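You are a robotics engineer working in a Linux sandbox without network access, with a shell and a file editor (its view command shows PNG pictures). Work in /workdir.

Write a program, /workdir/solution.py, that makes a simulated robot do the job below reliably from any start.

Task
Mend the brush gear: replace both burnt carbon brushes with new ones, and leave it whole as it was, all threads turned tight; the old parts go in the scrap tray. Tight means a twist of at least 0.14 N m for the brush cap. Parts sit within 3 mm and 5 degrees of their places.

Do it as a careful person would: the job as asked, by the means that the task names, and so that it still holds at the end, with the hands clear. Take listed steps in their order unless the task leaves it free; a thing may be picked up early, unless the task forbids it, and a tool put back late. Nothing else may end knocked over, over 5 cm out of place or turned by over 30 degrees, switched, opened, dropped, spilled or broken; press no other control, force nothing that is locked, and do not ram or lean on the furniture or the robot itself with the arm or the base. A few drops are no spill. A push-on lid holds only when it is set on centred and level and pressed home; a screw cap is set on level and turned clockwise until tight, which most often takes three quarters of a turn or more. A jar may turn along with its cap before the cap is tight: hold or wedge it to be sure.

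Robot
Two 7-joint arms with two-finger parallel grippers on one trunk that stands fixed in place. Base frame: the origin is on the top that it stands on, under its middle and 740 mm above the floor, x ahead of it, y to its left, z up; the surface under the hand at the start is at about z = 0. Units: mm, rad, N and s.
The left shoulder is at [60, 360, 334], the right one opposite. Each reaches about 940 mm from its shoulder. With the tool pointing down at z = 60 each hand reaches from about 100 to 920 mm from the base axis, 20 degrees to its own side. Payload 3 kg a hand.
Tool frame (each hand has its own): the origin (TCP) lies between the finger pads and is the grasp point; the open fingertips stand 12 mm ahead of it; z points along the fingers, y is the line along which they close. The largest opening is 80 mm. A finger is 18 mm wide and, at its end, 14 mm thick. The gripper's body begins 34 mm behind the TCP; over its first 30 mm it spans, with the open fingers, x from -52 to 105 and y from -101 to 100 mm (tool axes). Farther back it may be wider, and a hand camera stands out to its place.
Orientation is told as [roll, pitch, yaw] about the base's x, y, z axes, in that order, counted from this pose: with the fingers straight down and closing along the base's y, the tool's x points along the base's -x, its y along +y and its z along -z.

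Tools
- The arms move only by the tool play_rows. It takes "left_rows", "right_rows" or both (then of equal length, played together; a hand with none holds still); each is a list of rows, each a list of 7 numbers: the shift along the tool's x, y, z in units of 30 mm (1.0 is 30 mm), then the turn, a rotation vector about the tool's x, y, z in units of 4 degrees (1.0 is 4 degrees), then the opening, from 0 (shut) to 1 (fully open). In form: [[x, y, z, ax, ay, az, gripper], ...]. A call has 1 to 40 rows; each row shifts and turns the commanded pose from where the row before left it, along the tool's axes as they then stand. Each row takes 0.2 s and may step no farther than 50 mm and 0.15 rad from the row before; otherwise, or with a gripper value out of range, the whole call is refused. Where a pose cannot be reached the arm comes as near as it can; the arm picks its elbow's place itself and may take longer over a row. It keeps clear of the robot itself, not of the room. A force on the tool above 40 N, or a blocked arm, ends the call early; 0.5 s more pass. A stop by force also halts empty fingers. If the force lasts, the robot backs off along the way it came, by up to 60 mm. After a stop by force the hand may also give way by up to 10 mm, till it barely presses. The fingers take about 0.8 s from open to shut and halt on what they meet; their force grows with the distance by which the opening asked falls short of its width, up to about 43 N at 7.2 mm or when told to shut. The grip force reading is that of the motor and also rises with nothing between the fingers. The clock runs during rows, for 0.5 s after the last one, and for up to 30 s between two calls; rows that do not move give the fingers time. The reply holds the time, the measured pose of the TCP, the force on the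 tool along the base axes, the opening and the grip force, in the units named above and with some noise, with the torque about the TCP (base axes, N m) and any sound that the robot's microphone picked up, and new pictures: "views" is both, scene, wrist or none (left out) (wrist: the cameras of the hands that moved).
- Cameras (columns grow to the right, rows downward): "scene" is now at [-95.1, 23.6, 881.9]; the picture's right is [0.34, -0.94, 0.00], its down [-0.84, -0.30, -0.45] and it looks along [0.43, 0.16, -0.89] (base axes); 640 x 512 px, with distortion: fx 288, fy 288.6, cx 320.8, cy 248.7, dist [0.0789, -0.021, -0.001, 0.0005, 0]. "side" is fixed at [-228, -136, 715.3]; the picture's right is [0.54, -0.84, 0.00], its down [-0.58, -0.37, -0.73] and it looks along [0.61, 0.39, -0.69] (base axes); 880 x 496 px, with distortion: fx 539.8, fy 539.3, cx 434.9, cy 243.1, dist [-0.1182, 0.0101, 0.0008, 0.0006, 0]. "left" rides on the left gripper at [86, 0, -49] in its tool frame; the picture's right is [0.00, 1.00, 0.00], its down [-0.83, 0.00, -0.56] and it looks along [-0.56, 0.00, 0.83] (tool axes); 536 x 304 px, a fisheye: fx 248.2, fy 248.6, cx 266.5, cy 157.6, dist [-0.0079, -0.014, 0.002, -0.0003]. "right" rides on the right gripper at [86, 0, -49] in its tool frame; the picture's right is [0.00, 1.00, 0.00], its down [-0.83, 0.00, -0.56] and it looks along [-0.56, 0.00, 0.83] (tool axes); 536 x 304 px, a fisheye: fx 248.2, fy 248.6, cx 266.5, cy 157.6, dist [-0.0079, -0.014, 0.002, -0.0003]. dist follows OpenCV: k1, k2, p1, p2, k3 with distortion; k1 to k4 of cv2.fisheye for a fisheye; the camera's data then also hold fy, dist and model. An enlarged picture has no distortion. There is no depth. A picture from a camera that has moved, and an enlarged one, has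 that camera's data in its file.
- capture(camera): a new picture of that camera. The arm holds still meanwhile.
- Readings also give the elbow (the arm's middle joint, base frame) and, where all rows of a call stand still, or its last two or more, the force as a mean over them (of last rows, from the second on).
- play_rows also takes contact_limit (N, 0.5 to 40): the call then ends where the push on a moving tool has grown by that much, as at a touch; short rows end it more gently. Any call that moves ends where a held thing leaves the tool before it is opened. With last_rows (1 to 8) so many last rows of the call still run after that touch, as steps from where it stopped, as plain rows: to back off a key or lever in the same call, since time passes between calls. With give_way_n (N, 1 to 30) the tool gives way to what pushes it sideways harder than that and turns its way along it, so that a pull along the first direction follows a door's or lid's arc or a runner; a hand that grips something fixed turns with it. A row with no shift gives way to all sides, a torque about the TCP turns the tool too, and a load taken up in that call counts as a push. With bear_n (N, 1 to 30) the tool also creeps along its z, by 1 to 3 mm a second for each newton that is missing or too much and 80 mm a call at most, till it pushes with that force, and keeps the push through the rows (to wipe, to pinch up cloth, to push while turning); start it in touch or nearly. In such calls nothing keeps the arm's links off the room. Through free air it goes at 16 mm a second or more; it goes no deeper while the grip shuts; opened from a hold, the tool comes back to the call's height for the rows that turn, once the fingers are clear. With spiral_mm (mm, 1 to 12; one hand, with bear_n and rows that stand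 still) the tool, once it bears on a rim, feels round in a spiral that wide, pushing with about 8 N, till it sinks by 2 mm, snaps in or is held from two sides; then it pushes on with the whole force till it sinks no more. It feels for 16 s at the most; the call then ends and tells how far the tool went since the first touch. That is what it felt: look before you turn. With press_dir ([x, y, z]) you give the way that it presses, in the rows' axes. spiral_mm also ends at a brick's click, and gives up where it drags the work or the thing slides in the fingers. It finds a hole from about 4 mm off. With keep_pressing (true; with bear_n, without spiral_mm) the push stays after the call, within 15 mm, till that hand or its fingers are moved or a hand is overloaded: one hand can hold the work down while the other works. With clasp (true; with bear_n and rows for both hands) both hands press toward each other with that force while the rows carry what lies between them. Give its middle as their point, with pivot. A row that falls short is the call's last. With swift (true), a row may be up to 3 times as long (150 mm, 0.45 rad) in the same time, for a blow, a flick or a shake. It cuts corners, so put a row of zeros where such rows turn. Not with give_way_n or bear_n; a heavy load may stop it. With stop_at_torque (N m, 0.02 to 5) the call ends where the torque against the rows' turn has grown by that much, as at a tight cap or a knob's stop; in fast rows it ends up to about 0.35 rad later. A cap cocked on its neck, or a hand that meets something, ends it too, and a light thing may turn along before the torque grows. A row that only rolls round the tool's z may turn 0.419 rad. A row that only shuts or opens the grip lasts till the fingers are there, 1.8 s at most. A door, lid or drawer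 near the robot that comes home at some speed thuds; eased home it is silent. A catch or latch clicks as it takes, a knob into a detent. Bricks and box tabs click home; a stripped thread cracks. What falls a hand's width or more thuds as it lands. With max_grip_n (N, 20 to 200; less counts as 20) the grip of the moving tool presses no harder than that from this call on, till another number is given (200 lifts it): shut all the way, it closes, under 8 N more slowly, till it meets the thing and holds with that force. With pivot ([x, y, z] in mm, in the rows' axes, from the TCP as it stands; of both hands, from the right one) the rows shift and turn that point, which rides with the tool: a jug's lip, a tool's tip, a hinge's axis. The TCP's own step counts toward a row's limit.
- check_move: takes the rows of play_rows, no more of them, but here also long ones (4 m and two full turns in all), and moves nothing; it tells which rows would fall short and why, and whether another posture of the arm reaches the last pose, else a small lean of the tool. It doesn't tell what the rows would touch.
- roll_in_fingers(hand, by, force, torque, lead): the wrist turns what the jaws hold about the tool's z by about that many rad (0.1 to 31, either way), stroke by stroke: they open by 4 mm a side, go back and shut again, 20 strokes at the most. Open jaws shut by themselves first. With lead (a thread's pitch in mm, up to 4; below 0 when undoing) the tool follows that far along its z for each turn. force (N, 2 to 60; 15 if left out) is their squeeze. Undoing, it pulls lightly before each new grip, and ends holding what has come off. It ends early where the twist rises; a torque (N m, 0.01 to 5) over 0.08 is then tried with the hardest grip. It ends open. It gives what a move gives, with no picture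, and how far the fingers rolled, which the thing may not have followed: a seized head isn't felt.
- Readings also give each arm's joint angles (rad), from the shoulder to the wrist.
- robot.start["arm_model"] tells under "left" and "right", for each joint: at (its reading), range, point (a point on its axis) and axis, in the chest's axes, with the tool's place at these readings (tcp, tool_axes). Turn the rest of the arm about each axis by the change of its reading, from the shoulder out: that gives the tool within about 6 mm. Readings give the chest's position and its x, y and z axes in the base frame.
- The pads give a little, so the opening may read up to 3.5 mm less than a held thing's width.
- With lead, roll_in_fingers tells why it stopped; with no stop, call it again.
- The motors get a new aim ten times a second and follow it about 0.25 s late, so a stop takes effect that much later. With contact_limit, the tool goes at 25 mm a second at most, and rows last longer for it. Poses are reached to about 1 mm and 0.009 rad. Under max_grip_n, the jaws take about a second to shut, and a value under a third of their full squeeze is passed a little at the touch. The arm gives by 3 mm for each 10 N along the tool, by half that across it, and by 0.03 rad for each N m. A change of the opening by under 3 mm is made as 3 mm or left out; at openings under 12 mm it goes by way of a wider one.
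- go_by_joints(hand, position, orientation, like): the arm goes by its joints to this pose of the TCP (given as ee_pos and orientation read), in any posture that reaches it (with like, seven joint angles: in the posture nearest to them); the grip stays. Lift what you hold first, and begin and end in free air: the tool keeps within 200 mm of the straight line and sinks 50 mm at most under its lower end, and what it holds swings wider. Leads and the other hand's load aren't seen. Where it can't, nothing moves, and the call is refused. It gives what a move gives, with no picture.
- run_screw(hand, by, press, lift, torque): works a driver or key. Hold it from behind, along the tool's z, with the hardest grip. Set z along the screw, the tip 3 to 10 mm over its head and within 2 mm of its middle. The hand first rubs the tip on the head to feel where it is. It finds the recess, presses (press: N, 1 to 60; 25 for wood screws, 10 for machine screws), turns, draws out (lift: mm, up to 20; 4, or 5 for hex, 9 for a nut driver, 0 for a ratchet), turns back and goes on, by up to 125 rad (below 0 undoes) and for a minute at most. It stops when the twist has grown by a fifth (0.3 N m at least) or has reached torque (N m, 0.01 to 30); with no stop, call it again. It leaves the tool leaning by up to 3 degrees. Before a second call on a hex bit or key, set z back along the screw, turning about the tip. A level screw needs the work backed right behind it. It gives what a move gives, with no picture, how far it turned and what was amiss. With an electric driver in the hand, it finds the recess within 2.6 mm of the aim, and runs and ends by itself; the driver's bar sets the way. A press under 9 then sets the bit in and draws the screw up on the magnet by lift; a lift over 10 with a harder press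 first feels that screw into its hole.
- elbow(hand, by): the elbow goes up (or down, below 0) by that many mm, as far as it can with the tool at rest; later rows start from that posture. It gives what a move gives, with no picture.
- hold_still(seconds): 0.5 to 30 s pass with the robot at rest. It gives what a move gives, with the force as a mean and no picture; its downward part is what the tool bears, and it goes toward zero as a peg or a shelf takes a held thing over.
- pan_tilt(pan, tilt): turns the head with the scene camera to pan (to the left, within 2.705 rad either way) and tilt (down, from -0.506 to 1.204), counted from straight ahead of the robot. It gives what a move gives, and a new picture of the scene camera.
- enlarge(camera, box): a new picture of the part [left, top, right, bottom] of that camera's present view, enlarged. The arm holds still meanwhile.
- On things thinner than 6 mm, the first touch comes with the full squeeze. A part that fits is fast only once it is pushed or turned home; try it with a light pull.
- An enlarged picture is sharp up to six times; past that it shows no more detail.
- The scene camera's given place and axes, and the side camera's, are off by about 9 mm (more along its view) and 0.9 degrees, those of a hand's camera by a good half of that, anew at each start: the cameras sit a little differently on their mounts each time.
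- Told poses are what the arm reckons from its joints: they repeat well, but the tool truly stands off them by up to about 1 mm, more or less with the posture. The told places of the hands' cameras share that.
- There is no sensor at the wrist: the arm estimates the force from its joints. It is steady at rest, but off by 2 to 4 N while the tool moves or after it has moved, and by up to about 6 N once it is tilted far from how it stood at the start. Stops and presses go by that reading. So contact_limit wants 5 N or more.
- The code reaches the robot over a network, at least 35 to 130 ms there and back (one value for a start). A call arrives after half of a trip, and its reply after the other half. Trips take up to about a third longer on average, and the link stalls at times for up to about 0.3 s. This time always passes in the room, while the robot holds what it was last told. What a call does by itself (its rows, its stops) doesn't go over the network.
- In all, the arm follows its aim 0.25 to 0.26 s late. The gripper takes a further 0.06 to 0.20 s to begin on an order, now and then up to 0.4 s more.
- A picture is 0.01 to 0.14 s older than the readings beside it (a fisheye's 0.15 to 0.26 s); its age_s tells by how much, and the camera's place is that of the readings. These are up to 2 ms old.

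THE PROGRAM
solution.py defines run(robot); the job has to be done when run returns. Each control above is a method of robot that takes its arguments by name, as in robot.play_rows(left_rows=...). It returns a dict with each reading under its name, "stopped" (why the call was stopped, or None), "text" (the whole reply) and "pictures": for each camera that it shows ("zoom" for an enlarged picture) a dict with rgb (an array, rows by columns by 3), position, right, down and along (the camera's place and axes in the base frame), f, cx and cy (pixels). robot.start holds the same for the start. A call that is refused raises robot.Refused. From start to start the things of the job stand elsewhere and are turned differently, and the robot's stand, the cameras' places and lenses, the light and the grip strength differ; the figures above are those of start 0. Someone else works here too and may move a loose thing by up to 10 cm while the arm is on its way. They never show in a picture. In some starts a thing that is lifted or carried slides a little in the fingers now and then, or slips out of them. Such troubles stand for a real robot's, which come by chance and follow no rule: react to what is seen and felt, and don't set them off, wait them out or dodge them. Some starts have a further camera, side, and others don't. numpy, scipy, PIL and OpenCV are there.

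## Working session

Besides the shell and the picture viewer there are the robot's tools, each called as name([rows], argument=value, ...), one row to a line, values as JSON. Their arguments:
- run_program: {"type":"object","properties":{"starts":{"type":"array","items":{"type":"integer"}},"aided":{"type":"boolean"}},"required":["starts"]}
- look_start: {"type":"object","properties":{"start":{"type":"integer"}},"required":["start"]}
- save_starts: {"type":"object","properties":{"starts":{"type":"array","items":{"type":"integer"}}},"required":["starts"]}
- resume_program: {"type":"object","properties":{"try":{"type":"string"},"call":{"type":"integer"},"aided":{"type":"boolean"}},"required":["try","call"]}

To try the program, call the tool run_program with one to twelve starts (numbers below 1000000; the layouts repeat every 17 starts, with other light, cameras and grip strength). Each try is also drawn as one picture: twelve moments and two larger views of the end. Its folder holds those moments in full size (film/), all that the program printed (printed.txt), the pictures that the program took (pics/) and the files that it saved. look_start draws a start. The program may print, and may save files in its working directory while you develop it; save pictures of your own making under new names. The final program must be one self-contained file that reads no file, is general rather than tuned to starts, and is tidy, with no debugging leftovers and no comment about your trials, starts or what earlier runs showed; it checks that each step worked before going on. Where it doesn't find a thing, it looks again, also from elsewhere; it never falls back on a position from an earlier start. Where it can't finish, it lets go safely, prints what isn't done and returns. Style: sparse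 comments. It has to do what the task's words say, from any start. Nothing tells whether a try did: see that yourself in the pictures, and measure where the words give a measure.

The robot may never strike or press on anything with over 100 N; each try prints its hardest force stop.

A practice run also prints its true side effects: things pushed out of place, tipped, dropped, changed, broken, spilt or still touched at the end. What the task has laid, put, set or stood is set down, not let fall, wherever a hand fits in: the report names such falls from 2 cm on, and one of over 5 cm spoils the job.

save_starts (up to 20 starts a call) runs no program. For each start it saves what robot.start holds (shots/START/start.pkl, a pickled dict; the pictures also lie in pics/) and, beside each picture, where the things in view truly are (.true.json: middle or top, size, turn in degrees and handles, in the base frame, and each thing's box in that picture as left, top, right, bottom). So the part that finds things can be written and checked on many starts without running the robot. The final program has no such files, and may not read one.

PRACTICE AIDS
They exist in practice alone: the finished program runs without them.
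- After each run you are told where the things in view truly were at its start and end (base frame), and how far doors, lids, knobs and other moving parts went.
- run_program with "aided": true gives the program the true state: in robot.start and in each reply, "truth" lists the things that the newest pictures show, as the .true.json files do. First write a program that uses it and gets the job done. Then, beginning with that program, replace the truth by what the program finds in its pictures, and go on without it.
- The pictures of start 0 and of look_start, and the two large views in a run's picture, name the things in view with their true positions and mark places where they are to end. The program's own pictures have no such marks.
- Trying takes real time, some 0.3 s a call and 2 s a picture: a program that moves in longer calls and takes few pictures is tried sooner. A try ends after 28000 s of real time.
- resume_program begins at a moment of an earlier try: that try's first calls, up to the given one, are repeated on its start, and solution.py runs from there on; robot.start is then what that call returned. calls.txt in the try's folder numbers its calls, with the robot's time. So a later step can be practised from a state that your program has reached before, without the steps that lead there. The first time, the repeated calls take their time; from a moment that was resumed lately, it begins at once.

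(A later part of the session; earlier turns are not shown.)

```bash
cd /workdir; ls dev; wc -l dev/{geo,fit,shapes,coarse,calib,sight,room,arm,dbg,hand,job,dbg_end}.py; cat dev/hand.py
```

```text
arm.py
base.py
calib.py
coarse.py
dbg.py
dbg_end.py
e1.py
e10.py
e11.py
e12.py
e13.py
e2.py
e20.py
e3.py
e4.py
e5.py
e6.py
e7.py
e8.py
e9.py
ed.py
fit.py
geo.py
geo_old.py
hand.py
job.py
k1.py
lint.py
mont.py
off.py
room.py
shapes.py
sight.py
sim.py
t1.py
t10.py
t11.py
t12.py
t13.py
t14.py
t15.py
t16.py
t17.py
t18.py
t19.py
t2.py
t20.py
t21.py
t22.py
t23.py
t24.py
t25.py
t26.py
t27.py
t28.py
t3.py
t30.py
t31.py
t4.py
t5.py
t6.py
t7.py
t8.py
t9.py
v1.py
v2.py
v3.py
v4.py
v5.py
v6.py
  132 dev/geo.py
  149 dev/fit.py
   47 dev/shapes.py
   34 dev/coarse.py
   26 dev/calib.py
  163 dev/sight.py
  140 dev/room.py
  197 dev/arm.py
  146 dev/dbg.py
  412 dev/hand.py
  302 dev/job.py
   11 dev/dbg_end.py
 1759 total


CLEAR, HOVER, SLANT = 14.0, 48.0, rad(48)
APPROACH = [(40, -200, 340, 90), (0, 0, 340, 0)]
RING = [(0, 0, 230, yaw) for yaw in (-80, 5, 95, 185)]
BEYOND = [(230, 90, 290, 170), (130, 150, 290, 60)]
FURTHER = [(-20, 190, 290, -60), (-120, 60, 290, 100), (330, 150, 290, 20), (200, 260, 290, 0), (-150, -80, 340, 0)]


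def upright(pose):
    return pose.R[2, 2] > 0.7


def lying(pose):
    return abs(pose.R[2, 2]) < 0.7


def squared(R, way):
    """The nearest orientation that has one of its axes along `way`."""
    axis = max([*R.T, *-R.T], key=lambda a: a @ way)
    return Rotation.align_vectors([way], [axis])[0].as_matrix() @ R


def aligned(pose, was):
    """Of two poses that look alike, half a turn apart, the one nearer to how the thing was."""
    return pose if pose.R[:, 0] @ was.R[:, 0] >= 0 else pose * flat(0, 0, 0, HALF)


def spanned(thing, goal):
    """How wide a thing is between the jaws at a goal."""
    pts = tool(goal).local(thing.pose(thing.kind.skin))
    return 2 * abs(pts[(abs(pts[:, 0]) < 11) & (pts[:, 2] < 12.5), 1]).max(initial=0)


def grip_point(thing, along, pitch):
    """Where a thing is gripped: on its axis, but with the fingertips clear of what it rests on."""
    at, floor = thing.pose([0, 0, along]), thing.pose(thing.kind.corners)[:, 2].min()
    return np.r_[at[:2], max(at[2], floor + 1 + 12 * math.cos(pitch) + 9 * abs(math.sin(pitch)))]


def leeway(gap, goal):
    return min(gap(backed(goal, back)) for back in (0, 15, 30))


def apart(one, other):
    return np.linalg.norm((one - other) * [1, 1, 1, 40, 40])


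class Handler:
    """Finds, takes, carries and sets down loose things with one hand."""

    def __init__(self, robot):
        self.robot, self.arm = robot, Arm(robot, "right")
        self.room = self.held = self.grip = self.askew = None
        self.barred = []

    @property
    def load(self):
        return None if self.held is None else self.grip(self.held.kind.skin)

    def route(self, goal, *then):
        """Goals that lead over everything to a goal, from which the arm can go on to `then`; or None."""
        arm, here = self.arm, self.arm.here
        gap = self.room.gauge(max(arm.width, arm.opening), self.load, margin=6)
        hub = np.r_[self.room.gear([40, 20, 200]), (here[3] + goal[3]) / 2, 0]
        leave, enter = (shifted(end, way * min(1, 100 / (np.linalg.norm(way) + 1)))
                        for end in (here, goal) for way in [(hub - end)[:3] * [1, 1, 0]])
        misses = 0
        for via in ([], [leave, enter], [np.r_[here[:3], goal[3:]]], [np.r_[goal[:3], here[3:]]],
                    [leave], [enter], [leave, hub, enter]):
            stops, path = [here, *via, goal], []
            for leg in np.array(list(zip(stops, stops[1:]))):
                leg[:, 2] = leg[:, 2].max()
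                line = np.linspace(*leg, 2 + int(np.abs((leg[1] - leg[0]) * [1, 1, 1, 110, 110]).max() / 9))
                path += [shifted(end, max(0, CLEAR - min(map(gap, line))) * UP) for end in leg[:1]]
                path += [np.r_[leg[1, :2], path[-1][2], leg[1, 3:]]]
            if max(stop[2] for stop in path) < 400:
                short = arm.shortfalls(*path, goal, *then)
                if not any(short):
                    return path + [goal]
                misses += short[-1]
                if misses > 1:
                    break
        return None

    def travel(self, goal):
        """Lifts what is held clear, and goes to a goal; where the arm is blocked, once more higher up."""
        arm = self.arm
        if self.held:
            rise = 12 - self.room.gauge(arm.width, self.load)(arm.here)
            if rise > 2:
                arm.go(shifted(arm.here, rise * UP), step=6)
        for last_try in (False, True):
            path = self.route(goal)
            if path is None:
                raise Trouble("there is no way to where the hand is needed")
            try:
                return arm.reach(*path)
            except Blocked:
                if last_try:
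                    raise
                arm.go(shifted(arm.here, 70 * UP), step=20)

    def shots(self, frame, stations):
        """Wide views from those of some stations (x, y, z, yaw in a frame) that the arm can reach."""
        views = []
        for *at, yaw in stations:
            goal = self.arm.goal(frame(at), frame.yaw + rad(yaw))
            path = self.route(goal) if self.room else None if any(self.arm.shortfalls(goal)) else [goal]
            if path:
                self.arm.reach(*path, within=60)
                views.append(self.look())
        return views

    def look(self, at=None, size=0.0):
        view = self.arm.look(at, size)
        if self.held:
            view.cover(self.arm.at(self.load))
        return view

    def glance(self, kind, pose, span, but=None):
        """Looks from where the hand is for a thing near a pose; returns where it is, or None."""
        box = pose(kind.corners)
        views = self.room.prepare([self.look(box.mean(0), 1.3 * kind.size + span + 15)], but)
        found, score = match(views, kind, pose.p * [1, 1, 0], box[:, 2].min(), span)
        trace_glance(self, kind, pose, found, score)
        if score > (SURE if kind is TRAY else 0.36):
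            return aligned(found, pose)
        return pose if but and score > 0.15 and np.linalg.norm(found.p - pose.p) < 8 else None

    def look_closely(self, kind, pose):
        """Goes to see whether a thing really rests about there."""
        arm, box = self.arm, pose(kind.corners)
        for turn in (0, 80, -80):
            yaw = arm.heading(pose.p) + rad(turn)
            for back in (40, 110):
                at = np.r_[box.mean(0)[:2], box[:, 2].max()] + rot_z(yaw) @ [-back, 0, 70 + kind.size + back / 2]
                path = self.route(arm.goal(at, yaw, -rad(back - 40) / 4))
                if path:
                    arm.reach(*path, within=30)
                    found = self.glance(kind, pose, 12)
                    if found:
                        return found
                    break
        return None

    def pick_out(self, views, kind, middle, radius, count):
        """Poses of up to `count` things in some views; doubtful ones are looked at closely."""
        poses = []
        for pose, score in search(self.room.prepare(views), kind, self.room, middle, radius, count):
            if len(poses) < count:
                pose = pose if score > SURE else self.look_closely(kind, pose)
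                if pose is not None and all(np.linalg.norm(pose.p - other.p) > 11 for other in poses):
                    poses.append(pose)
        return poses

    def on_seat(self, views, thing):
        """The pose at which some views show a thing on or just above its seat, or None."""
        shifts = np.outer(np.arange(0, 13, 2), UP)
        score = rate(self.room.prepare(views, thing), thing.kind, thing.seat, shifts)
        trace_note("on seat", score.max(), score.argmax())
        return thing.seat.moved(shifts[score.argmax()]) if score.max() > 0.36 else None

    def find(self, thing):
        """Looks for a thing that has got away, first round where it was and then everywhere."""
        arm, gear = self.arm, self.room.gear
        was, thing.pose = thing.pose or arm.at * self.grip, None
        if self.held is thing:
            self.held = None
        if self.held is None:
            arm.open(80)
        trace_pose("lost", self, thing.kind, was)
        around = [(-50, 0, 250, 0), (-30, -40, 250, 100), (-30, 40, 250, -80)]
        rounds = [(flat(*was.p[:2], 0, arm.heading(was.p)), around, was.p, 200),
                  (gear, RING[::3] + BEYOND + APPROACH[::-1], gear([60, 60, 0]), 420), (gear, FURTHER, gear([60, 60, 0]), 480)]
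        views = []
        for frame, stations, middle, radius in rounds:
            views += self.shots(frame, stations)
            seated = thing.seat and views and self.on_seat(views, thing)
            for pose in [seated] if seated else self.pick_out(views, thing.kind, middle, radius, 1):
                thing.pose = aligned(pose, was)
                trace_pose("found", self, thing.kind, thing.pose)
                return
        raise Trouble(f"a {thing.kind.name} cannot be found")

    def level_grips(self, thing, dearest=math.inf):
        """Grips from above, as (cost, goal); those that take a thing askew only serve to move it."""
        arm, kind, pose = self.arm, thing.kind, thing.pose
        if kind is CAP and not lying(pose):
            yaws = [(0, arm.mid_yaw(pose.p) + rad(turn)) for turn in range(-120, 121, 30)]
        else:
            most = 0 if kind in (GUARD, CAP) else 45 if upright(pose) else 30
            yaws = [(abs(axis - (kind is GUARD)) / 2 + 4 * bool(skew) + abs(skew) / 30, math.atan2(side[1], side[0]) + rad(turn + skew))
                    for axis, side in enumerate(pose.R.T[:2]) if abs(side[2]) < 0.72
                    for turn in (90, -90) for skew in range(-most, most + 1, 15)]
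        return [(total, arm.goal(grip_point(thing, along, pitch), yaw, pitch))
                for along in (kind.holds if lying(pose) else [kind.hold]) for cost, yaw in yaws
                for pitch in np.radians([0, 12, -12, 25, -25, 35, -35])
                if (total := cost + lying(pose) * abs(along) / 12 + 7 * abs(pitch)) < dearest]

    def square_grips(self, thing):
        return self.level_grips(thing, 1)

    def slanted_grips(self, thing):
        """The grips that let the wrist turn a thing a quarter toward upright."""
        pose = thing.pose
        yaws = [math.atan2(pose.R[1, 2], pose.R[0, 2])] if lying(pose) else np.radians(np.arange(0, 360, 30))
        return [(0, self.arm.goal(grip_point(thing, thing.kind.hold, SLANT), yaw, SLANT)) for yaw in yaws]

    def plan_grip(self, thing, grips):
        """The handiest of some grips that has room and is in reach, with the way there and the opening."""
        arm, ranked = self.arm, []
        gauge = functools.cache(lambda opening: self.room.gauge(opening, but=thing))
        for cost, goal in grips(thing):
            for play in (24, 12) if arm.roll_margin(goal) > -0.1 else ():
                opening = 2 * round(spanned(thing, goal) / 2) + play
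                gap = leeway(gauge(opening), goal)
                if gap > 0.5:
                    cost += (play < 20) + max(0, 8 - gap) / 16 + arm.strain(goal) / 40
                    cost += 8 * sum(apart(goal, other) < 8 for other in self.barred)
                    ranked.append((cost + 0.1 * abs(goal[3] - arm.here[3]), goal, opening))
                    break
        trace_note("grips", len(ranked))
        for _, goal, opening in sorted(ranked, key=lambda r: r[0])[:40]:
            path = self.route(backed(goal, HOVER), goal)
            if path:
                return path, goal, opening
        return None

    def take(self, thing, grips):
        """Grips a thing after a last look at it; False if none of the grips will do."""
        arm = self.arm
        for _ in range(4):
            plan = self.plan_grip(thing, grips)
            if plan is None:
                return False
            path, planned, arm.opening = plan
            try:
                arm.reach(*path)
            except Blocked:
                self.barred.append(planned)
                arm.go(shifted(arm.here, 70 * UP), step=20)
                continue
            was, pose = thing.pose, self.glance(thing.kind, thing.pose, 12, thing)
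            if pose is None:
                break
            thing.pose = pose
            if abs(pose.R[2, 2] - was.R[2, 2]) < 0.5:
                goal = min((goal for _, goal in grips(thing)), key=lambda goal: apart(goal, planned))
                if apart(goal, planned) < 6:
                    self.seize(thing, goal)
                    return True
        raise Lost(f"a {thing.kind.name} is not in its place")

    def seize(self, thing, goal):
        arm, kind, width = self.arm, thing.kind, spanned(thing, goal)
        try:
            arm.go(backed(goal, 30))
            arm.go(goal, step=5, contact_limit=12)
            if np.linalg.norm(arm.at.p - goal[:3]) > 3:
                self.barred.append(goal)
                raise Lost(f"the fingers cannot get round a {kind.name}")
            arm.shut(min(kind.widths), width)
        except Lost:
            self.let_go(width)
            raise
        grip = arm.at.inv() * thing.pose
        # The jaws centre and square what they shut on, unless it jams on its corners.
        self.askew = kind is not CAP and not -3.5 < arm.width - kind.widths[abs(grip.R[1, :2]).argmax()] < 1
        R = grip.R if self.askew else squared(grip.R, vec(0, 1, 0))
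        self.held, self.grip, thing.pose = thing, Pose(grip.p * [1, 0, 1], R), None

    def let_go(self, width, back=40):
        self.arm.open(width + 18)
        self.held = None
        self.arm.go(backed(self.arm.here, back), step=20)

    def goal_for(self, pose):
        return self.arm.goal_of(pose * self.grip.inv())

    def hover(self, pose, height):
        """Brings the held thing over a pose and looks at it; returns the view, or None if it has slid in the fingers."""
        arm, kind = self.arm, self.held.kind
        self.travel(shifted(self.goal_for(pose), height * UP))
        view = arm.look(arm.at(self.load).mean(0), 1.3 * kind.size + 22)
        paint(view, self.room.tint)
        own = copy.copy(view)
        own.told, own.levels = arm.at.inv() * view.told, {1: own}
        grip = in_hand(own, kind, self.grip)
        trace_grip(self, grip or self.grip, grip is None)
        if grip is None:
            return None
        self.grip = grip
        view.cover(arm.at(self.load))
        return view

    def set_down(self, pose):
        """Lowers the held thing till it bears at a pose and lets go; False if something is in the way."""
        arm, thing, goal = self.arm, self.held, self.goal_for(pose)
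        self.travel(shifted(goal, 28 * UP))
        if not arm.go(shifted(goal, 12 * UP), step=4, contact_limit=8):
            arm.go(shifted(goal, -12 * UP), step=1.5, contact_limit=6)
        if arm.at.p[2] > goal[2] + 18:
            self.room.bound[np.linalg.norm((self.room.cells - pose.p)[..., :2], axis=-1) < thing.kind.size] = LOW
            return False
        thing.pose = pose
        if thing.kind is CAP:
            self.shed_cap()
        else:
            self.let_go(arm.width)
        return True

    def shed_cap(self):
        """Lets go of a cap and feels whether it has stayed; one that clings to a pad is rubbed off on the table."""
        arm, down, self.held = self.arm, self.arm.here, None
        for _ in range(12):
            arm.open(56)
            arm.go(backed(down, 28), step=14)
            arm.open(0)
            if arm.width < 5:
                return
            trace_note("CLINGS")
            arm.go(backed(down, -7), step=4)
            arm.play([[0, 0, 0, 0, 0, -1.5, 0], [0, 0, 0, 0, 0, 0, 0.7]])
        raise Trouble("a cap clings to a finger")

    def table_places(self):
        """Open places on the table, as (cost, place); those near the gear with room round them cost least."""
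        size = min(self.held.kind.size, 25)
        pts, room = self.room.open_places()
        cost = np.linalg.norm(pts - self.room.gear([0, 80, 0]), axis=1) - 3 * np.minimum(room, size + 30)
        good = (room > size + 12) & (pts[:, 0] > 80) & (cost < 350)
        return list(zip(cost[good], pts[good]))

    def spots(self, places, rest, next_grips):
        """Resting poses for the held thing, the handiest first, with room to let go and for one of the next grips."""
        arm, kind, here = self.arm, self.held.kind, self.arm.here
        gap, room_for = self.room.gauge(arm.width + 24, margin=3), self.room.gauge(0, self.load, margin=9)
        next_gap = self.room.gauge(max(kind.widths) + 24, margin=6)
        yaws = here[3] + np.radians(np.arange(0, 360, 30)) - self.goal_for(kind.resting(0, 0, 0, 0, rest))[3]
        options = [(cost + 10 * arm.strain(goal) + 8 * abs(goal[3] - here[3]), pose, goal) for cost, at in places
                   for pose in (kind.resting(*at, yaw, rest) for yaw in yaws) for goal in [self.goal_for(pose)]]
        for _, pose, goal in sorted(options, key=lambda option: option[0]):
            if arm.roll_margin(goal) > 0.1 and gap(goal) > -1.5 and room_for(goal) > -3:
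                if next_grips is None or any(arm.strain(grip) < 20 and leeway(next_gap, grip) > 0.5
                                             for _, grip in next_grips(Thing(kind, pose))):
                    yield pose, goal

    def park(self, next_grips, rest=ON_END, places=None):
        """Sets the held thing down at the best of some places that will do; by default on the open table."""
        tried = []
        for _ in range(5):
            for pose, goal in self.spots(places or self.table_places(), rest, next_grips):
                if len(tried) < 30 and all(apart(goal, other) > 20 for other in tried):
                    tried.append(goal)
                    if self.route(shifted(goal, 28 * UP), goal, backed(goal, HOVER)):
                        if self.set_down(pose):
                            return
                        break
        raise Trouble(f"there is no room to set a {self.held.kind.name} down")

    def as_held(self):
        """The way of resting that is nearest to how the held thing hangs."""
        return squared((self.arm.at * self.grip).R, UP)

    def turn_up(self, thing):
        """Turns a thing a quarter toward upright or, where the hand has no room for that, lays it where it has."""
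        if self.take(thing, self.slanted_grips):
            # A cap is too low for the hand to lean the whole way; it settles by itself.
            short = rad(15) * (thing.kind is CAP)
            held, way = (self.arm.at * self.grip).R, self.arm.at.R[:, 1]
            rest = rotvec(short * way) @ squared(rotvec(-HALF / 2 * way) @ held, UP)
            self.park(self.square_grips if rest[2, 2] > 0.7 else self.slanted_grips, rest)
        elif self.take(thing, self.level_grips):
            self.park(self.slanted_grips, self.as_held())
        else:
            return False
        return True

    def fetch(self, thing, lean=0.0):
        """Takes a thing upright in a hand that leans by `lean` at most, setting it down in between if need be."""
        for _ in range(8):
            if not (self.take(thing, self.level_grips) if upright(thing.pose) else self.turn_up(thing)):
                raise Trouble(f"the hand cannot get at a {thing.kind.name}")
            if self.held:
                if not self.askew and abs(self.arm.here[4]) < lean + 0.05:
                    return
                self.park(self.square_grips)
        raise Trouble(f"a {thing.kind.name} cannot be taken squarely")

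    def insist(self, thing, action):
        """Does something with a thing; whenever the thing gets away, finds it and begins again."""
        for _ in range(6):
            try:
                return action()
            except Lost as why:
                trace_note("LOST", why)
                self.find(thing)
        raise Trouble(f"a {thing.kind.name} keeps getting away")

    def give_up(self):
        """Sets down what is held, if need be right where it is, and takes the hand away."""
        arm = self.arm
        with contextlib.suppress(Trouble, self.robot.Refused):
            if arm.holding:
                self.park(None, self.as_held())
        with contextlib.suppress(Trouble, self.robot.Refused):
            if arm.holding:
                arm.go(np.r_[arm.at.p[:2], 12, arm.here[3:]], step=4, contact_limit=6)
        with contextlib.suppress(Trouble, self.robot.Refused):
            arm.open(max(arm.opening, arm.width + 18))
            arm.go(shifted(arm.here, max(0, 260 - arm.at.p[2]) * UP), step=20)
```

```bash
cd /workdir; cat dev/job.py
```

```text
STROKE, TIGHT, GENTLE_GRIP = rad(270), 0.3, 28


class Job(Handler):
    def __init__(self, robot):
        super().__init__(robot)
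        self.guard = self.tray = None
        self.caps, self.burnt, self.new = [], [], []

    def steps(self):
        yield "finding the parts", self.survey
        yield "standing the new brushes up", self.stand_up
        yield "taking off the guard", lambda: self.take_off(self.guard)
        for verb, step in (("unscrewing cap", lambda k: self.take_off(self.caps[k])), ("scrapping burnt brush", self.scrap),
                           ("fitting new brush", self.fit_brush), ("screwing on cap", self.screw_on)):
            for k in (0, 1):
                yield f"{verb} {k + 1}", functools.partial(step, k)
        yield "putting the guard back", self.put_on_guard
        yield "taking the hand away", lambda: self.travel(self.arm.goal(self.room.gear([0, 0, 260]), self.arm.here[3]))

    def park_left_arm(self):
        left = Arm(self.robot, "left")
        left.reach(*[np.r_[left.shoulder + 480 * vec(math.cos(a), math.sin(a)), 480, a, 0] for a in np.radians([30, 70, 110])],
                   within=40)
        a = rad(152)
        with contextlib.suppress(self.robot.Refused):
            self.robot.go_by_joints(hand="left", position=[*(left.shoulder + 520 * vec(math.cos(a), math.sin(a))), 480],
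                                    orientation=[0, 0, a], like=[-a, 0.1, 0, 1.5, 0, 1.4, 0])

    def spot(self):
        """Rough pose of the gear, from the head's camera."""
        for pan in (None, 0.0, 0.7, -0.5):
            if pan is not None:
                self.robot.pan_tilt(pan=pan, tilt=1.1)
            gear = spot_gear(View(self.robot.enlarge(camera="scene", box=[120, 60, 520, 420])["pictures"]["zoom"]))
            if gear is not None:
                return gear
        raise Trouble("the brush gear cannot be seen")

    def survey(self):
        arm = self.arm
        self.park_left_arm()
        arm.reach(shifted(arm.here, UP * max(0, 340 - arm.at.p[2])))
        rough = self.spot()
        views = self.shots(rough, APPROACH)
        ring = self.shots(rough, RING)
        views += self.shots(rough, BEYOND)
        gear = calibrate(ring, views, arm.mount, rough)
        if gear is None:
            raise Trouble("the brush gear cannot be made out")
        views += ring
        room = self.room = Room(gear, np.median(np.vstack([v.soft[:380][v.clear[:380] > 0] for v in ring]), 0), arm.shoulder)
        self.guard = room.add(GUARD, *[gear.moved(GUARD_SEAT * UP)] * 2)
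        self.caps, self.burnt = ([room.add(kind, seat, seat) for seat in (holder.moved(z * UP) for holder in room.holders)]
                                 for kind, z in ((CAP, CAP_SEAT), (BURNT, BRUSH_SEAT)))
        trace_pose("gear", self, GUARD, gear)
        for view in views:
            room.carve(view)
        for stations in ([], FURTHER):
            more = self.shots(gear, stations)
            views += more
            for view in more:
                room.carve(view)
            if self.tray is None:
                for pose in self.pick_out(views, TRAY, gear([120, 60, 0]), 400, 1):
                    self.tray = room.add(TRAY, pose)
                    room.bound[over(TRAY.shape[0], pose, room.cells, 7)] = 0
                    room.trim_leaflet()
            self.new += [room.add(NEW, pose) for pose in self.pick_out(views, NEW, gear([80, 80, 0]), 420, 2 - len(self.new))]
            if self.tray and len(self.new) == 2:
                break
        else:
            raise Trouble("the scrap tray and two new brushes cannot all be found")
        for view in views:
            room.carve(view)
        # A brush behind the gear is fitted first, while the hand has most room there.
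        self.new.sort(key=lambda brush: gear.local(brush.pose.p)[1])
        for thing in [self.tray] + self.new:
            trace_pose("seen", self, thing.kind, thing.pose)

    def stand_up(self):
        """Stands up the new brushes that lie, while the table and the tray are still empty."""
        def stand(brush):
            for _ in range(3):
                if upright(brush.pose) or not self.turn_up(brush):
                    return

        for brush in self.new:
            self.insist(brush, functools.partial(stand, brush))

    def seat_seen(self, thing, freedom):
        """The pose of a thing on its seat as a look shows it, or None."""
        box = thing.pose(thing.kind.corners)
        views = self.room.prepare([self.look(box.mean(0), thing.kind.size + 20)], thing)
        pose, share = max((fit(views, thing.kind.shape, thing.pose.moved(z * UP), freedom, 3) for z in (0, 4, 8)),
                          key=lambda found: found[1])
        trace_sits(self, thing, pose, share, rate(views, thing.kind, pose)[0])
        return pose if share > 0.4 else None

    def sits(self, thing, felt):
        """Whether a thing is down on its seat: as a look shows it, or failing that as it was felt."""
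        pose = self.seat_seen(thing, SEATED)
        return felt if pose is None else pose.p[2] < thing.seat.p[2] + 2.5

    def pull(self, thing):
        """Grips a thing on its seat and, if it is a cap, unscrews it."""
        arm, kind = self.arm, thing.kind
        yaw = arm.mid_yaw(thing.pose.p) - STROKE / 2 if kind is CAP else self.room.gear.yaw + HALF / 2 * (kind is not GUARD)
        arm.opening = kind.widths[kind is GUARD] + 20
        self.travel(backed(arm.goal(thing.pose([0, 0, kind.hold]), yaw), HOVER))
        seen = self.seat_seen(thing, vec(2, 2, 0.3, 0, 0, 0))
        if seen is not None and np.linalg.norm(seen.p - thing.pose.p) < 4:
            thing.pose = thing.pose.moved((seen.p - thing.pose.p) * [1, 1, 0])
            thing.seat = thing.seat.moved((seen.p - thing.seat.p) * [1, 1, 0])
        self.seize(thing, arm.goal(thing.pose([0, 0, kind.hold]), yaw))
        if kind is CAP:
            self.unscrew()

    def unscrew(self):
        arm = self.arm
        for stroke in range(12):
            arm.roll(-STROKE, CAP_LEAD)
            if stroke >= 3:
                at = arm.here
                if not arm.go(shifted(at, 7 * UP), step=1.2, contact_limit=12) and arm.at.p[2] > at[2] + 5:
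                    return
                arm.go(at)
            arm.open(46)
            arm.roll(STROKE)
            arm.shut(*CAP.widths)
        self.let_go(arm.width)
        raise Trouble("a cap does not come off")

    def take_off(self, thing):
        def attempt():
            if thing.seated:
                self.pull(thing)
            elif self.room.on_plate(thing.pose(thing.kind.corners), 5).any():
                self.fetch(thing, rad(35))
            if self.held:
                self.park(self.square_grips)

        self.insist(thing, attempt)

    def in_tray(self, thing):
        return over(TRAY.shape[0], self.tray.pose, thing.pose(thing.kind.corners), 4).all()

    def scrap(self, k):
        brush, was_set_down = self.burnt[k], []

        def attempt():
            if brush.seated:
                self.pull(brush)
            elif was_set_down and self.in_tray(brush) or not self.take(brush, self.level_grips):
                if self.in_tray(brush):
                    return
                raise Trouble("the hand cannot get at a burnt brush")
            self.check_tray()
            best = vec((-26, 26)[k], 0, TRAY_FLOOR)
            places = grid(-39, 40, -13, 14, 13, TRAY_FLOOR).reshape(-1, 3)
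            self.park(None, self.as_held(), [(3 * math.dist(at, best), self.tray.pose(at)) for at in places])
            was_set_down.append(True)
            brush.pose = self.glance(BURNT, brush.pose, 9, brush) or self.miss(brush)

        self.insist(brush, attempt)
        brush.seat = None

    def miss(self, thing):
        raise Lost(f"a {thing.kind.name} is not where it was set down")

    def check_tray(self):
        """Looks at the tray from above; if it has been moved, finds it and what is in it again."""
        tray, was = self.tray, self.tray.pose
        inside = [brush for brush in self.burnt if brush.pose and self.in_tray(brush)]
        self.travel(self.arm.goal(was([0, 0, 150]), self.arm.here[3]))
        seen = self.glance(TRAY, was, 16, tray)
        if seen is None:
            self.find(tray)
        else:
            tray.pose = seen
        for brush in inside:
            brush.pose = tray.pose * was.inv() * brush.pose

    def mount(self, thing, attempt, lean=0.0):
        """Fetches a thing and tries to seat it; after a miss it is set down and taken anew."""
        def persist():
            for _ in range(5):
                if thing.seated:
                    self.pull(thing)
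                    self.park(self.square_grips)
                self.fetch(thing, lean)
                if attempt():
                    return
                trace_note("MISS", thing.kind.name)
                if self.held:
                    self.park(self.square_grips)
            raise Trouble(f"a {thing.kind.name} does not go home")

        self.insist(thing, persist)

    def fit_brush(self, k):
        arm, brush, holder = self.arm, self.new[k], self.room.holders[k]
        brush.seat = holder.moved(BRUSH_SEAT * UP)

        def push_in():
            seat = max((brush.seat * flat(0, 0, 0, turn) for turn in (0, HALF)),
                       key=lambda pose: arm.roll_margin(self.goal_for(pose)))
            view = self.hover(seat, 54)
            if view is None:
                return False
            slot, share = fit([view], HOLDER, holder, vec(2, 2, 0, 0, 0, 0), 2)
            trace_holder(self, k, slot, share)
            goal = self.goal_for(seat.moved((slot.p - holder.p) * (share > 0.5)))
            arm.go(shifted(goal, 43 * UP), step=10)
            arm.go(shifted(goal, 34 * UP), step=5, contact_limit=8)
            arm.go(shifted(goal, -2 * UP), step=2, contact_limit=6)
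            if arm.at.p[2] > goal[2] + 3:
                arm.play(arm.still(2), bear_n=10, spiral_mm=3, press_dir=(-UP @ arm.axes).tolist())
            if arm.at.p[2] > goal[2] + 6:
                return False
            felt, brush.pose = arm.at.p[2] < goal[2] + 3, brush.seat
            self.let_go(arm.width)
            return self.sits(brush, felt)

        self.mount(brush, push_in, rad(25))

    def screw_on(self, k):
        arm, cap = self.arm, self.caps[k]
        seat = cap.seat
        start = arm.mid_yaw(seat.p) + STROKE / 2

        def set_on():
            turned = Pose(seat.p, rot_z(start - self.goal_for(seat)[3]) @ seat.R)
            if self.hover(turned, 42) is None:
                return False
            goal = self.goal_for(turned)
            if not arm.go(shifted(goal, 28 * UP), step=5, contact_limit=8):
                arm.go(shifted(goal, 4 * UP), step=2, contact_limit=5)
            if arm.at.p[2] > goal[2] + 13:
                return False
            cap.pose = seat
            turns = self.tighten(seat, start)
            self.let_go(CAP.widths[0] - 9)
            return turns is not None and self.sits(cap, turns > 2.3)

        self.mount(cap, set_on)

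    def tighten(self, seat, start):
        """Turns a cap till the twist stops it twice running; returns how many turns it took, or None."""
        arm, stops, turned = self.arm, 0, 0.0
        for stroke in range(10):
            arm.shut(*CAP.widths, GENTLE_GRIP)
            stopped = arm.roll(STROKE, 0, 0.41 if stroke < 3 and not stops else 0.2, bear_n=5, stop_at_torque=TIGHT)
            turn = start - arm.here[3]
            turned += turn / FULL
            stops = 0 if not stopped else stops + 1 if turn < rad(35) else 1
            arm.open(46)
            if stops > 1:
                trace_note("turned", turned)
                return turned
            arm.roll(-turn)
            arm.go(np.r_[seat([0, 0, CAP.hold + max(0, 7 - 1.5 * stroke)]), start, 0])
        return None

    def put_on_guard(self):
        arm, guard = self.arm, self.guard

        def press_on():
            if self.hover(guard.seat, 54) is None:
                return False
            goal = self.goal_for(guard.seat)
            arm.go(shifted(goal, 44 * UP), step=10)
            if arm.go(shifted(goal, 10 * UP), step=5, contact_limit=8):
                return False
            arm.go(shifted(goal, -6 * UP), step=1.5, contact_limit=8)
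            for force in (18, 26, 30, 30):
                if "snap" not in arm.reply["text"]:
                    arm.play(arm.still(8), bear_n=force)
            if "snap" not in arm.reply["text"]:
                return False
            guard.pose = guard.seat
            self.let_go(arm.width, 70)
            return self.sits(guard, True)

        self.mount(guard, press_on)


def run(robot):
    job = Job(robot)
    steps = list(job.steps())
    for done, (name, step) in enumerate(steps):
        trace_step(job, name)
        try:
            step()
        except (Trouble, robot.Refused) as why:
            trace_error()
            job.give_up()
            print(f"Stopped: {why}. Not done: {', '.join(name for name, _ in steps[done:])}.")
            return
    trace_step(job, "end")
```

```bash
cd /workdir; cat dev/arm.py dev/room.py
```

```text
WRIST = vec(0, 0, -210)
FINGER = np.array([(x, y, z) for x in (-10, 10) for y, z in ((0, 13), (15, 13), (50, -34), (8, -34), (0, -10))], float)


class Trouble(Exception):
    """The job cannot go on."""


class Lost(Trouble):
    """A thing is not where it should be: gone from its place or from the fingers."""


class Blocked(Trouble):
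    """The arm has not got to where it was sent."""


def tool(goal):
    """Tool pose of a goal [x, y, z, yaw, pitch]; a positive pitch raises the camera's side."""
    return Pose(goal[:3], rot_z(goal[3]) @ rotvec([0, goal[4], 0]) @ DOWN0)


def shifted(goal, shift):
    return np.r_[goal[:3] + shift, goal[3:]]


def backed(goal, by):
    return shifted(goal, -by * tool(goal).R[:, 2])


class Arm:
    def __init__(self, robot, side):
        self.robot, self.side = robot, side
        model = robot.start["arm_model"][side]
        self.shoulder, self.height = vec(*model["point"][0][:2]), robot.start["chest position"][2]
        self.roll_range = model["range"][6]
        self.mount, self.holding = np.zeros(6), False
        self.read(robot.start)
        self.axes = self.at.R
        pic = robot.start["pictures"][side]
        self.lens = self.at.inv() * camera_pose(pic)
        self.lens_f, self.lens_centre, self.frame = pic["f"], vec(pic["cx"], pic["cy"]), vec(*pic["rgb"].shape[1::-1])
        self.opening = 80.0

    def read(self, reply):
        turn = Rotation.from_euler("xyz", reply[self.side + "_orientation"]).as_matrix()
        self.at = Pose(reply[self.side + "_ee_pos"], turn @ DOWN0)
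        self.width = reply[self.side + "_width"]
        self.force = vec(*reply[self.side + "_force"])
        self.torque = vec(*reply[self.side + "_wrist_torque"])
        self.elbow = vec(*reply[self.side + "_elbow"])
        self.joints = reply[self.side + "_joint angles"]
        self.reply = reply
        return reply

    def heading(self, p):
        return math.atan2(p[1] - self.shoulder[1], p[0] - self.shoulder[0])

    def mid_yaw(self, p):
        return self.heading(p) - np.mean(self.roll_range)

    def goal(self, p, yaw, pitch=0.0):
        mid = self.mid_yaw(p)
        return np.r_[p, mid + wrap(yaw - mid), pitch]

    def goal_of(self, pose):
        R = pose.R @ DOWN0
        return self.goal(pose.p, math.atan2(-R[0, 1], R[1, 1]), math.atan2(-R[2, 0], R[2, 2]))

    def roll_margin(self, goal):
        return np.ptp(self.roll_range) / 2 - abs(goal[3] - self.mid_yaw(goal))

    def strain(self, goal):
        """By about how many mm a goal takes the wrist too far out, or too near the robot's pole or an arm's foot."""
        wrist = tool(goal)(WRIST)
        way = wrist[:2] - self.shoulder
        far = math.hypot(*way)
        off_pole = way @ (self.shoulder[::-1] * [1, -1]) / far * np.sign(self.shoulder[1])
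        return max(0, 140 - off_pole, 240 - math.dist(wrist[:2], self.shoulder * [1, -1]), 330 - far,
                   math.hypot(far, wrist[2] - self.height) - 770, 50 - 100 * self.roll_margin(goal))

    @property
    def here(self):
        goal = self.goal_of(Pose(self.at.p, self.axes))
        near = self.heading(self.at.p) - self.joints[6]
        goal[3] = near + wrap(goal[3] - near)
        return goal

    def rows(self, goals, step=45.0, turn=0.14, pause=0):
        rows, last, pose = [], self.here, Pose(self.at.p, self.axes)
        for goal in goals:
            d = goal - last
            if goal is not goals[-1] and np.abs(d * [1, 1, 1, 50, 50]).max() < 0.5:
                continue
            count = math.ceil(max(np.linalg.norm(d[:3]) / step, np.hypot(*d[3:]) / turn, 1e-6))
            for i in range(1, count + 1):
                nxt = tool(last + d * i / count)
                hop = pose.inv() * nxt
                spin = Rotation.from_matrix(hop.R).as_rotvec()
                rows.append([*(hop.p / 30), *(spin / rad(4)), self.opening / 80])
                pose = nxt
            last = goal
            rows += self.still(pause)
        return rows

    def play(self, rows, **options):
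        """Plays rows; returns why they were stopped, or None."""
        rows = np.array(rows, float).tolist()
        for i in range(0, len(rows), 40):
            part = rows[i:i + 40]
            stopped = self.read(self.robot.play_rows(**{self.side + "_rows": part}, **options))["stopped"]
            for row in part:
                self.axes = self.axes @ rotvec(vec(*row[3:6]) * rad(4))
            off = Rotation.from_matrix(self.axes.T @ self.at.R).magnitude()
            if off > 0.03 or "now the measured one" in self.reply["text"]:
                self.axes = self.at.R
            trace(self, part, options)
            if self.holding and self.width < 5:
                self.holding = False
                raise Lost("a part has slipped from the fingers")
            if stopped:
                return stopped
        return None

    def shortfalls(self, *goals):
        """For each row of a way through some goals, whether the arm would fall short of it."""
        if min(self.roll_margin(goal) for goal in goals) < -0.3:
            return [True]
        rows = np.array(self.rows(goals, 150.0, 0.7)).tolist()
        try:
            short = self.robot.check_move(**{self.side + "_rows": rows}).get(self.side + " hand would fall short", "")
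        except self.robot.Refused:
            return [True]
        trace_short(goals, short)
        return [str(i + 1) in re.findall(r"\d+", short.split("(")[0]) for i in range(len(rows))]

    def go(self, *goals, step=45.0, **options):
        return self.play(self.rows(goals, step), **options)

    def elbow_is_out(self):
        shoulder = np.r_[self.shoulder, self.height]
        line = self.at(WRIST) - shoulder
        plane, upright_plane = np.cross(line, self.elbow - shoulder), np.cross(line, UP)
        return plane @ upright_plane < 0.7 * np.linalg.norm(plane) * np.linalg.norm(upright_plane)

    def reach(self, *goals, within=4.0):
        """Goes through free air and makes sure that it has arrived."""
        rows, stopped = self.rows(goals, pause=1), None
        # An elbow that has swung out round the robot's body would meet the wall: it is raised bit by bit.
        while rows and not stopped and self.elbow_is_out():
            self.read(self.robot.elbow(hand=self.side, by=300))
            stopped = self.play([rows.pop(0)])
        stopped = stopped or self.play(rows)
        for _ in range(2):
            off = abs(self.here - goals[-1])
            if not stopped and (np.linalg.norm(off[:3]) > within / 2 or off[3:].max() > 0.02):
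                stopped = self.play(self.rows(goals[-1:], pause=1))
        if stopped or np.linalg.norm(self.at.p - goals[-1][:3]) > within:
            raise Blocked("the arm cannot get to where it is needed")

    def still(self, count=1):
        return [[0, 0, 0, 0, 0, 0, self.opening / 80]] * count

    def open(self, opening):
        self.holding = False
        if abs(opening - self.opening) > 1:
            self.opening = min(opening, 80.0)
            self.play(self.still())

    def shut(self, narrowest, widest, force=200):
        self.opening = 0.0
        self.play(self.still(2), max_grip_n=force)
        if not narrowest - 3.5 < self.width < widest + 3.5:
            raise Lost("the fingers have missed a part")
        self.holding = True

    def roll(self, angle, lead=0.0, rate=0.41, **options):
        """Turns the tool about its own axis, clockwise as seen from behind, following a thread's lead."""
        count = math.ceil(abs(angle) / rate)
        row = [0, 0, lead * angle / FULL / count / 30, 0, 0, angle / count / rad(4), self.opening / 80]
        return self.play([row] * count, **options)

    def look(self, at=None, size=0.0):
        """An enlarged picture of the hand's camera: wide, or of what lies within `size` of a point."""
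        middle, half = self.lens_centre, 150.0
        if at is not None:
            q = (self.at * self.lens * Pose(self.mount[:3], rotvec(self.mount[3:]))).local(at)
            off = np.hypot(q[0], q[1]) + 1e-6
            middle = middle + self.lens_f * math.atan2(off, q[2]) * q[:2] / off
            half = np.clip(self.lens_f * math.atan(size / np.linalg.norm(q)), 45, half)
        middle = np.clip(middle, half, self.frame - half)
        box = np.r_[middle - half, middle + half].round().astype(int).tolist()
        view = View(self.robot.enlarge(camera=self.side, box=box)["pictures"]["zoom"], self.mount)
        for side in (-1, 1):
            view.cover(self.at((FINGER + [0, self.width / 2, 0]) * [1, side, 1]))
        return view


CELL, TALL, LOW, LEAFLET_SLOPE = 3.0, 400.0, 34.0, 1.85
LEVELS = (300, 260, 220, 190, 160, 130, 110, 90, 75, 60, 50, 40, 32, 25, 18, 12, 6, 0)
PALM = np.array([(x, y, z) for x, z in ((-32, -90), (-28, -60), (-21, -34), (-7, -34), (7, -34), (21, -34), (28, -60), (32, -90))
                 for y in np.linspace(-101, 101, 18)]
                + [(x, y, z) for x, z in ((-53, -80), (-53, -62), (-53, -44), (-41, -44), (-31, -44), (45, -80), (58, -74),
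                                          (72, -62), (84, -50), (96, -48), (105, -57), (112, -68), (108, -84))
                   for y in (-19, -6, 6, 19)]
                + [(r * math.cos(a), r * math.sin(a), z) for r, z in ((60, -115), (60, -150), (60, -185), (60, -230), (60, -280))
                   for a in np.radians(np.arange(0, 360, 15))], float)
WRIST_JOINT = np.array([rot_z(a) @ [88, 0, 0] for a in np.radians(np.arange(0, 360, 20))])
TIP = np.array([(x, y, 12) for x in range(-9, 10, 3) for y in (0, 4, 7, 10, 14)], float)
SHANK = np.array([(x, y, z) for x in range(-10, 11, 4)
                  for y, z in ((4, 2), (14, 2), (4, -7), (16, -7), (9, -16), (20, -16), (24, -25), (28, -33))], float)


class Thing:
    """A loose thing: where it rests (None while it is held or lost), and its seat in the gear if it has one."""

    def __init__(self, kind, pose, seat=None):
        self.kind, self.pose, self.seat = kind, pose, seat

    @property
    def seated(self):
        return self.seat is not None and (abs(self.pose.p - self.seat.p) < (6, 6, 15)).all()


class Room:
    """The gear, the loose things of the job, and a bound on the height of everything else."""

    def __init__(self, gear, tint, shoulder):
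        self.gear, self.tint, self.shoulder, self.things = gear, tint, shoulder, []
        self.holders = [gear * flat(u, 0, 0, 0) for u in HOLDERS]
        self.cells = grid(-200, 950, -500, 800, CELL, 0)
        # What is not seen counts as tall behind the gear, where the leaflets stand.
        self.bound = np.where(gear.local(self.cells)[..., 1] < PLATE[2], TALL, LOW).astype(np.float32)
        self.bound[self.on_plate(self.cells, 4)] = 0

    def add(self, kind, pose, seat=None):
        self.things.append(Thing(kind, pose, seat))
        return self.things[-1]

    def on_plate(self, pts, grow=0.0):
        return over(FRAME[0], self.gear, pts, grow)

    def floor(self, pts):
        """The height at which a thing would rest."""
        floor = np.maximum(PLATE_TOP * self.on_plate(pts), DECK_TOP * over(FRAME[1], self.gear, pts))
        for tray in self.things:
            if tray.kind is TRAY and tray.pose is not None:
                floor = np.maximum(floor, TRAY_FLOOR * over(TRAY.shape[0], tray.pose, pts))
        return floor

    def solids(self, but=None):
        loose = [(t.kind.shape, t.pose) for t in self.things if t.pose is not None and t is not but]
        return [(FRAME, self.gear)] + [(HOLDER, pose) for pose in self.holders] + loose

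    def prepare(self, views, but=None):
        """Marks in each view its colours and what the known things hide."""
        for view in views:
            paint(view, self.tint)
            view.depth, view.levels = depth_of(view, self.solids(but)), {1: view}
        return views

    def carve(self, view):
        """Lowers the bound wherever the view sees through to the bare table or to a known thing."""
        free = depth_of(view, self.solids(), 2.5)
        free[free > 9e3] = 0
        small = [(t.kind.shape, t.pose) for t in self.things if t.pose is not None and t.kind.size < 35 and t.pose.p[2] < 40]
        free[bare_table(view, self.tint) | (depth_of(view, small, 5) < 9e3)] = 1e4
        free = cv2.erode(free * view.clear, np.ones((2, 2)))
        cells = np.nonzero(self.bound > 0)
        pts, low = self.cells[cells], self.bound[cells]
        for z in LEVELS:
            left = np.flatnonzero(low > z)
            at = pts[left] + z * UP
            far = view.pose.local(at)[:, 2]
            low[left[(far > 20) & (far < 900) & (far < sample(free, view.project(at), cv2.INTER_NEAREST))]] = z
        self.bound[cells] = low

    def trim_leaflet(self):
        """Finds the foot of the leaflet that leans back behind the gear, and bounds the heights by its slope."""
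        at = self.gear.local(self.cells)[..., :2]
        near = (abs(at - (130, -175)) < (200, 110)).all(-1)
        lines = []
        for a in np.radians(np.arange(-24, 25)):
            back = (at - (130, 0)) @ vec(math.sin(a), -math.cos(a))
            row = (back[near] / CELL).astype(int).clip(0)
            bare = np.bincount(row, self.bound[near] == 0) / np.maximum(np.bincount(row), 100)
            edge = np.correlate(bare, np.r_[np.full(4, 1 / 4), np.full(8, -1 / 8)])
            lines.append((edge.max(), back - (edge.argmax() + 4) * CELL))
        edge, back = max(lines, key=lambda line: line[0])
        if edge > 0.6:
            card = np.where(at[..., 0] < 340, np.maximum(LOW, LEAFLET_SLOPE * (back + 6)), TALL)
            self.bound = np.minimum(self.bound, card).astype(np.float32)

    def index(self, pts):
        at = np.round((pts[..., :2] - self.cells[0, 0, :2]) / CELL).astype(np.int32)
        return np.clip(at, 0, np.array(self.bound.shape) - 1)

    def heights(self, but=None):
        top = self.bound.copy()
        for shape, pose in self.solids(but):
            for part in shape:
                box, layer = pose(part.corners), np.zeros_like(top)
                cv2.fillConvexPoly(layer, cv2.convexHull(self.index(box)[:, ::-1].astype(np.int32)), float(box[:, 2].max()))
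                top = np.maximum(top, layer)
        return top

    def gauge(self, opening, load=None, but=None, margin=0):
        """A function that tells how far the hand and its load are above everything at a goal."""
        top = self.heights(but)
        tips, shanks = (np.vstack([(pts + [0, opening / 2, 0]) * [1, side, 1] for side in (-1, 1)]) for pts in (TIP, SHANK))
        sets = [(tips, margin), (shanks, margin + 3), (PALM, margin + 8)] + ([] if load is None else [(load, margin + 3)])
        sets = [(pts, cv2.dilate(top, disc(grow))) for pts, grow in sets]
        under_arm = cv2.dilate(top, disc(45))

        def gap(goal):
            pose = tool(goal)
            back = np.r_[self.shoulder - goal[:2], 0] / math.dist(self.shoulder, goal[:2])
            joint = pose(WRIST + WRIST_JOINT[WRIST_JOINT @ pose.R.T @ back > 0]) - 60 * UP
            parts = [(pose(pts), under) for pts, under in sets] + [(np.r_[joint, joint + 80 * back + 50 * UP], under_arm)]
            return min((at[:, 2] - under[tuple(self.index(at).T)]).min() for at, under in parts)

        return gap

    def open_places(self):
        """Places on the bare table, and the room round each."""
        room = cv2.distanceTransform((self.heights() < 1).astype(np.uint8), cv2.DIST_L2, 5)[::6, ::6] * CELL
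        return self.cells[::6, ::6][room > 0], room[room > 0]


def over(part, pose, pts, grow=0.0):
    at = pose.local(pts)[..., :2]
    return ((at > part.corners.min(0)[:2] - grow) & (at < part.corners.max(0)[:2] + grow)).all(-1)


def disc(radius):
    return cv2.getStructuringElement(cv2.MORPH_ELLIPSE, (2 * round(radius / CELL) + 1,) * 2)
```

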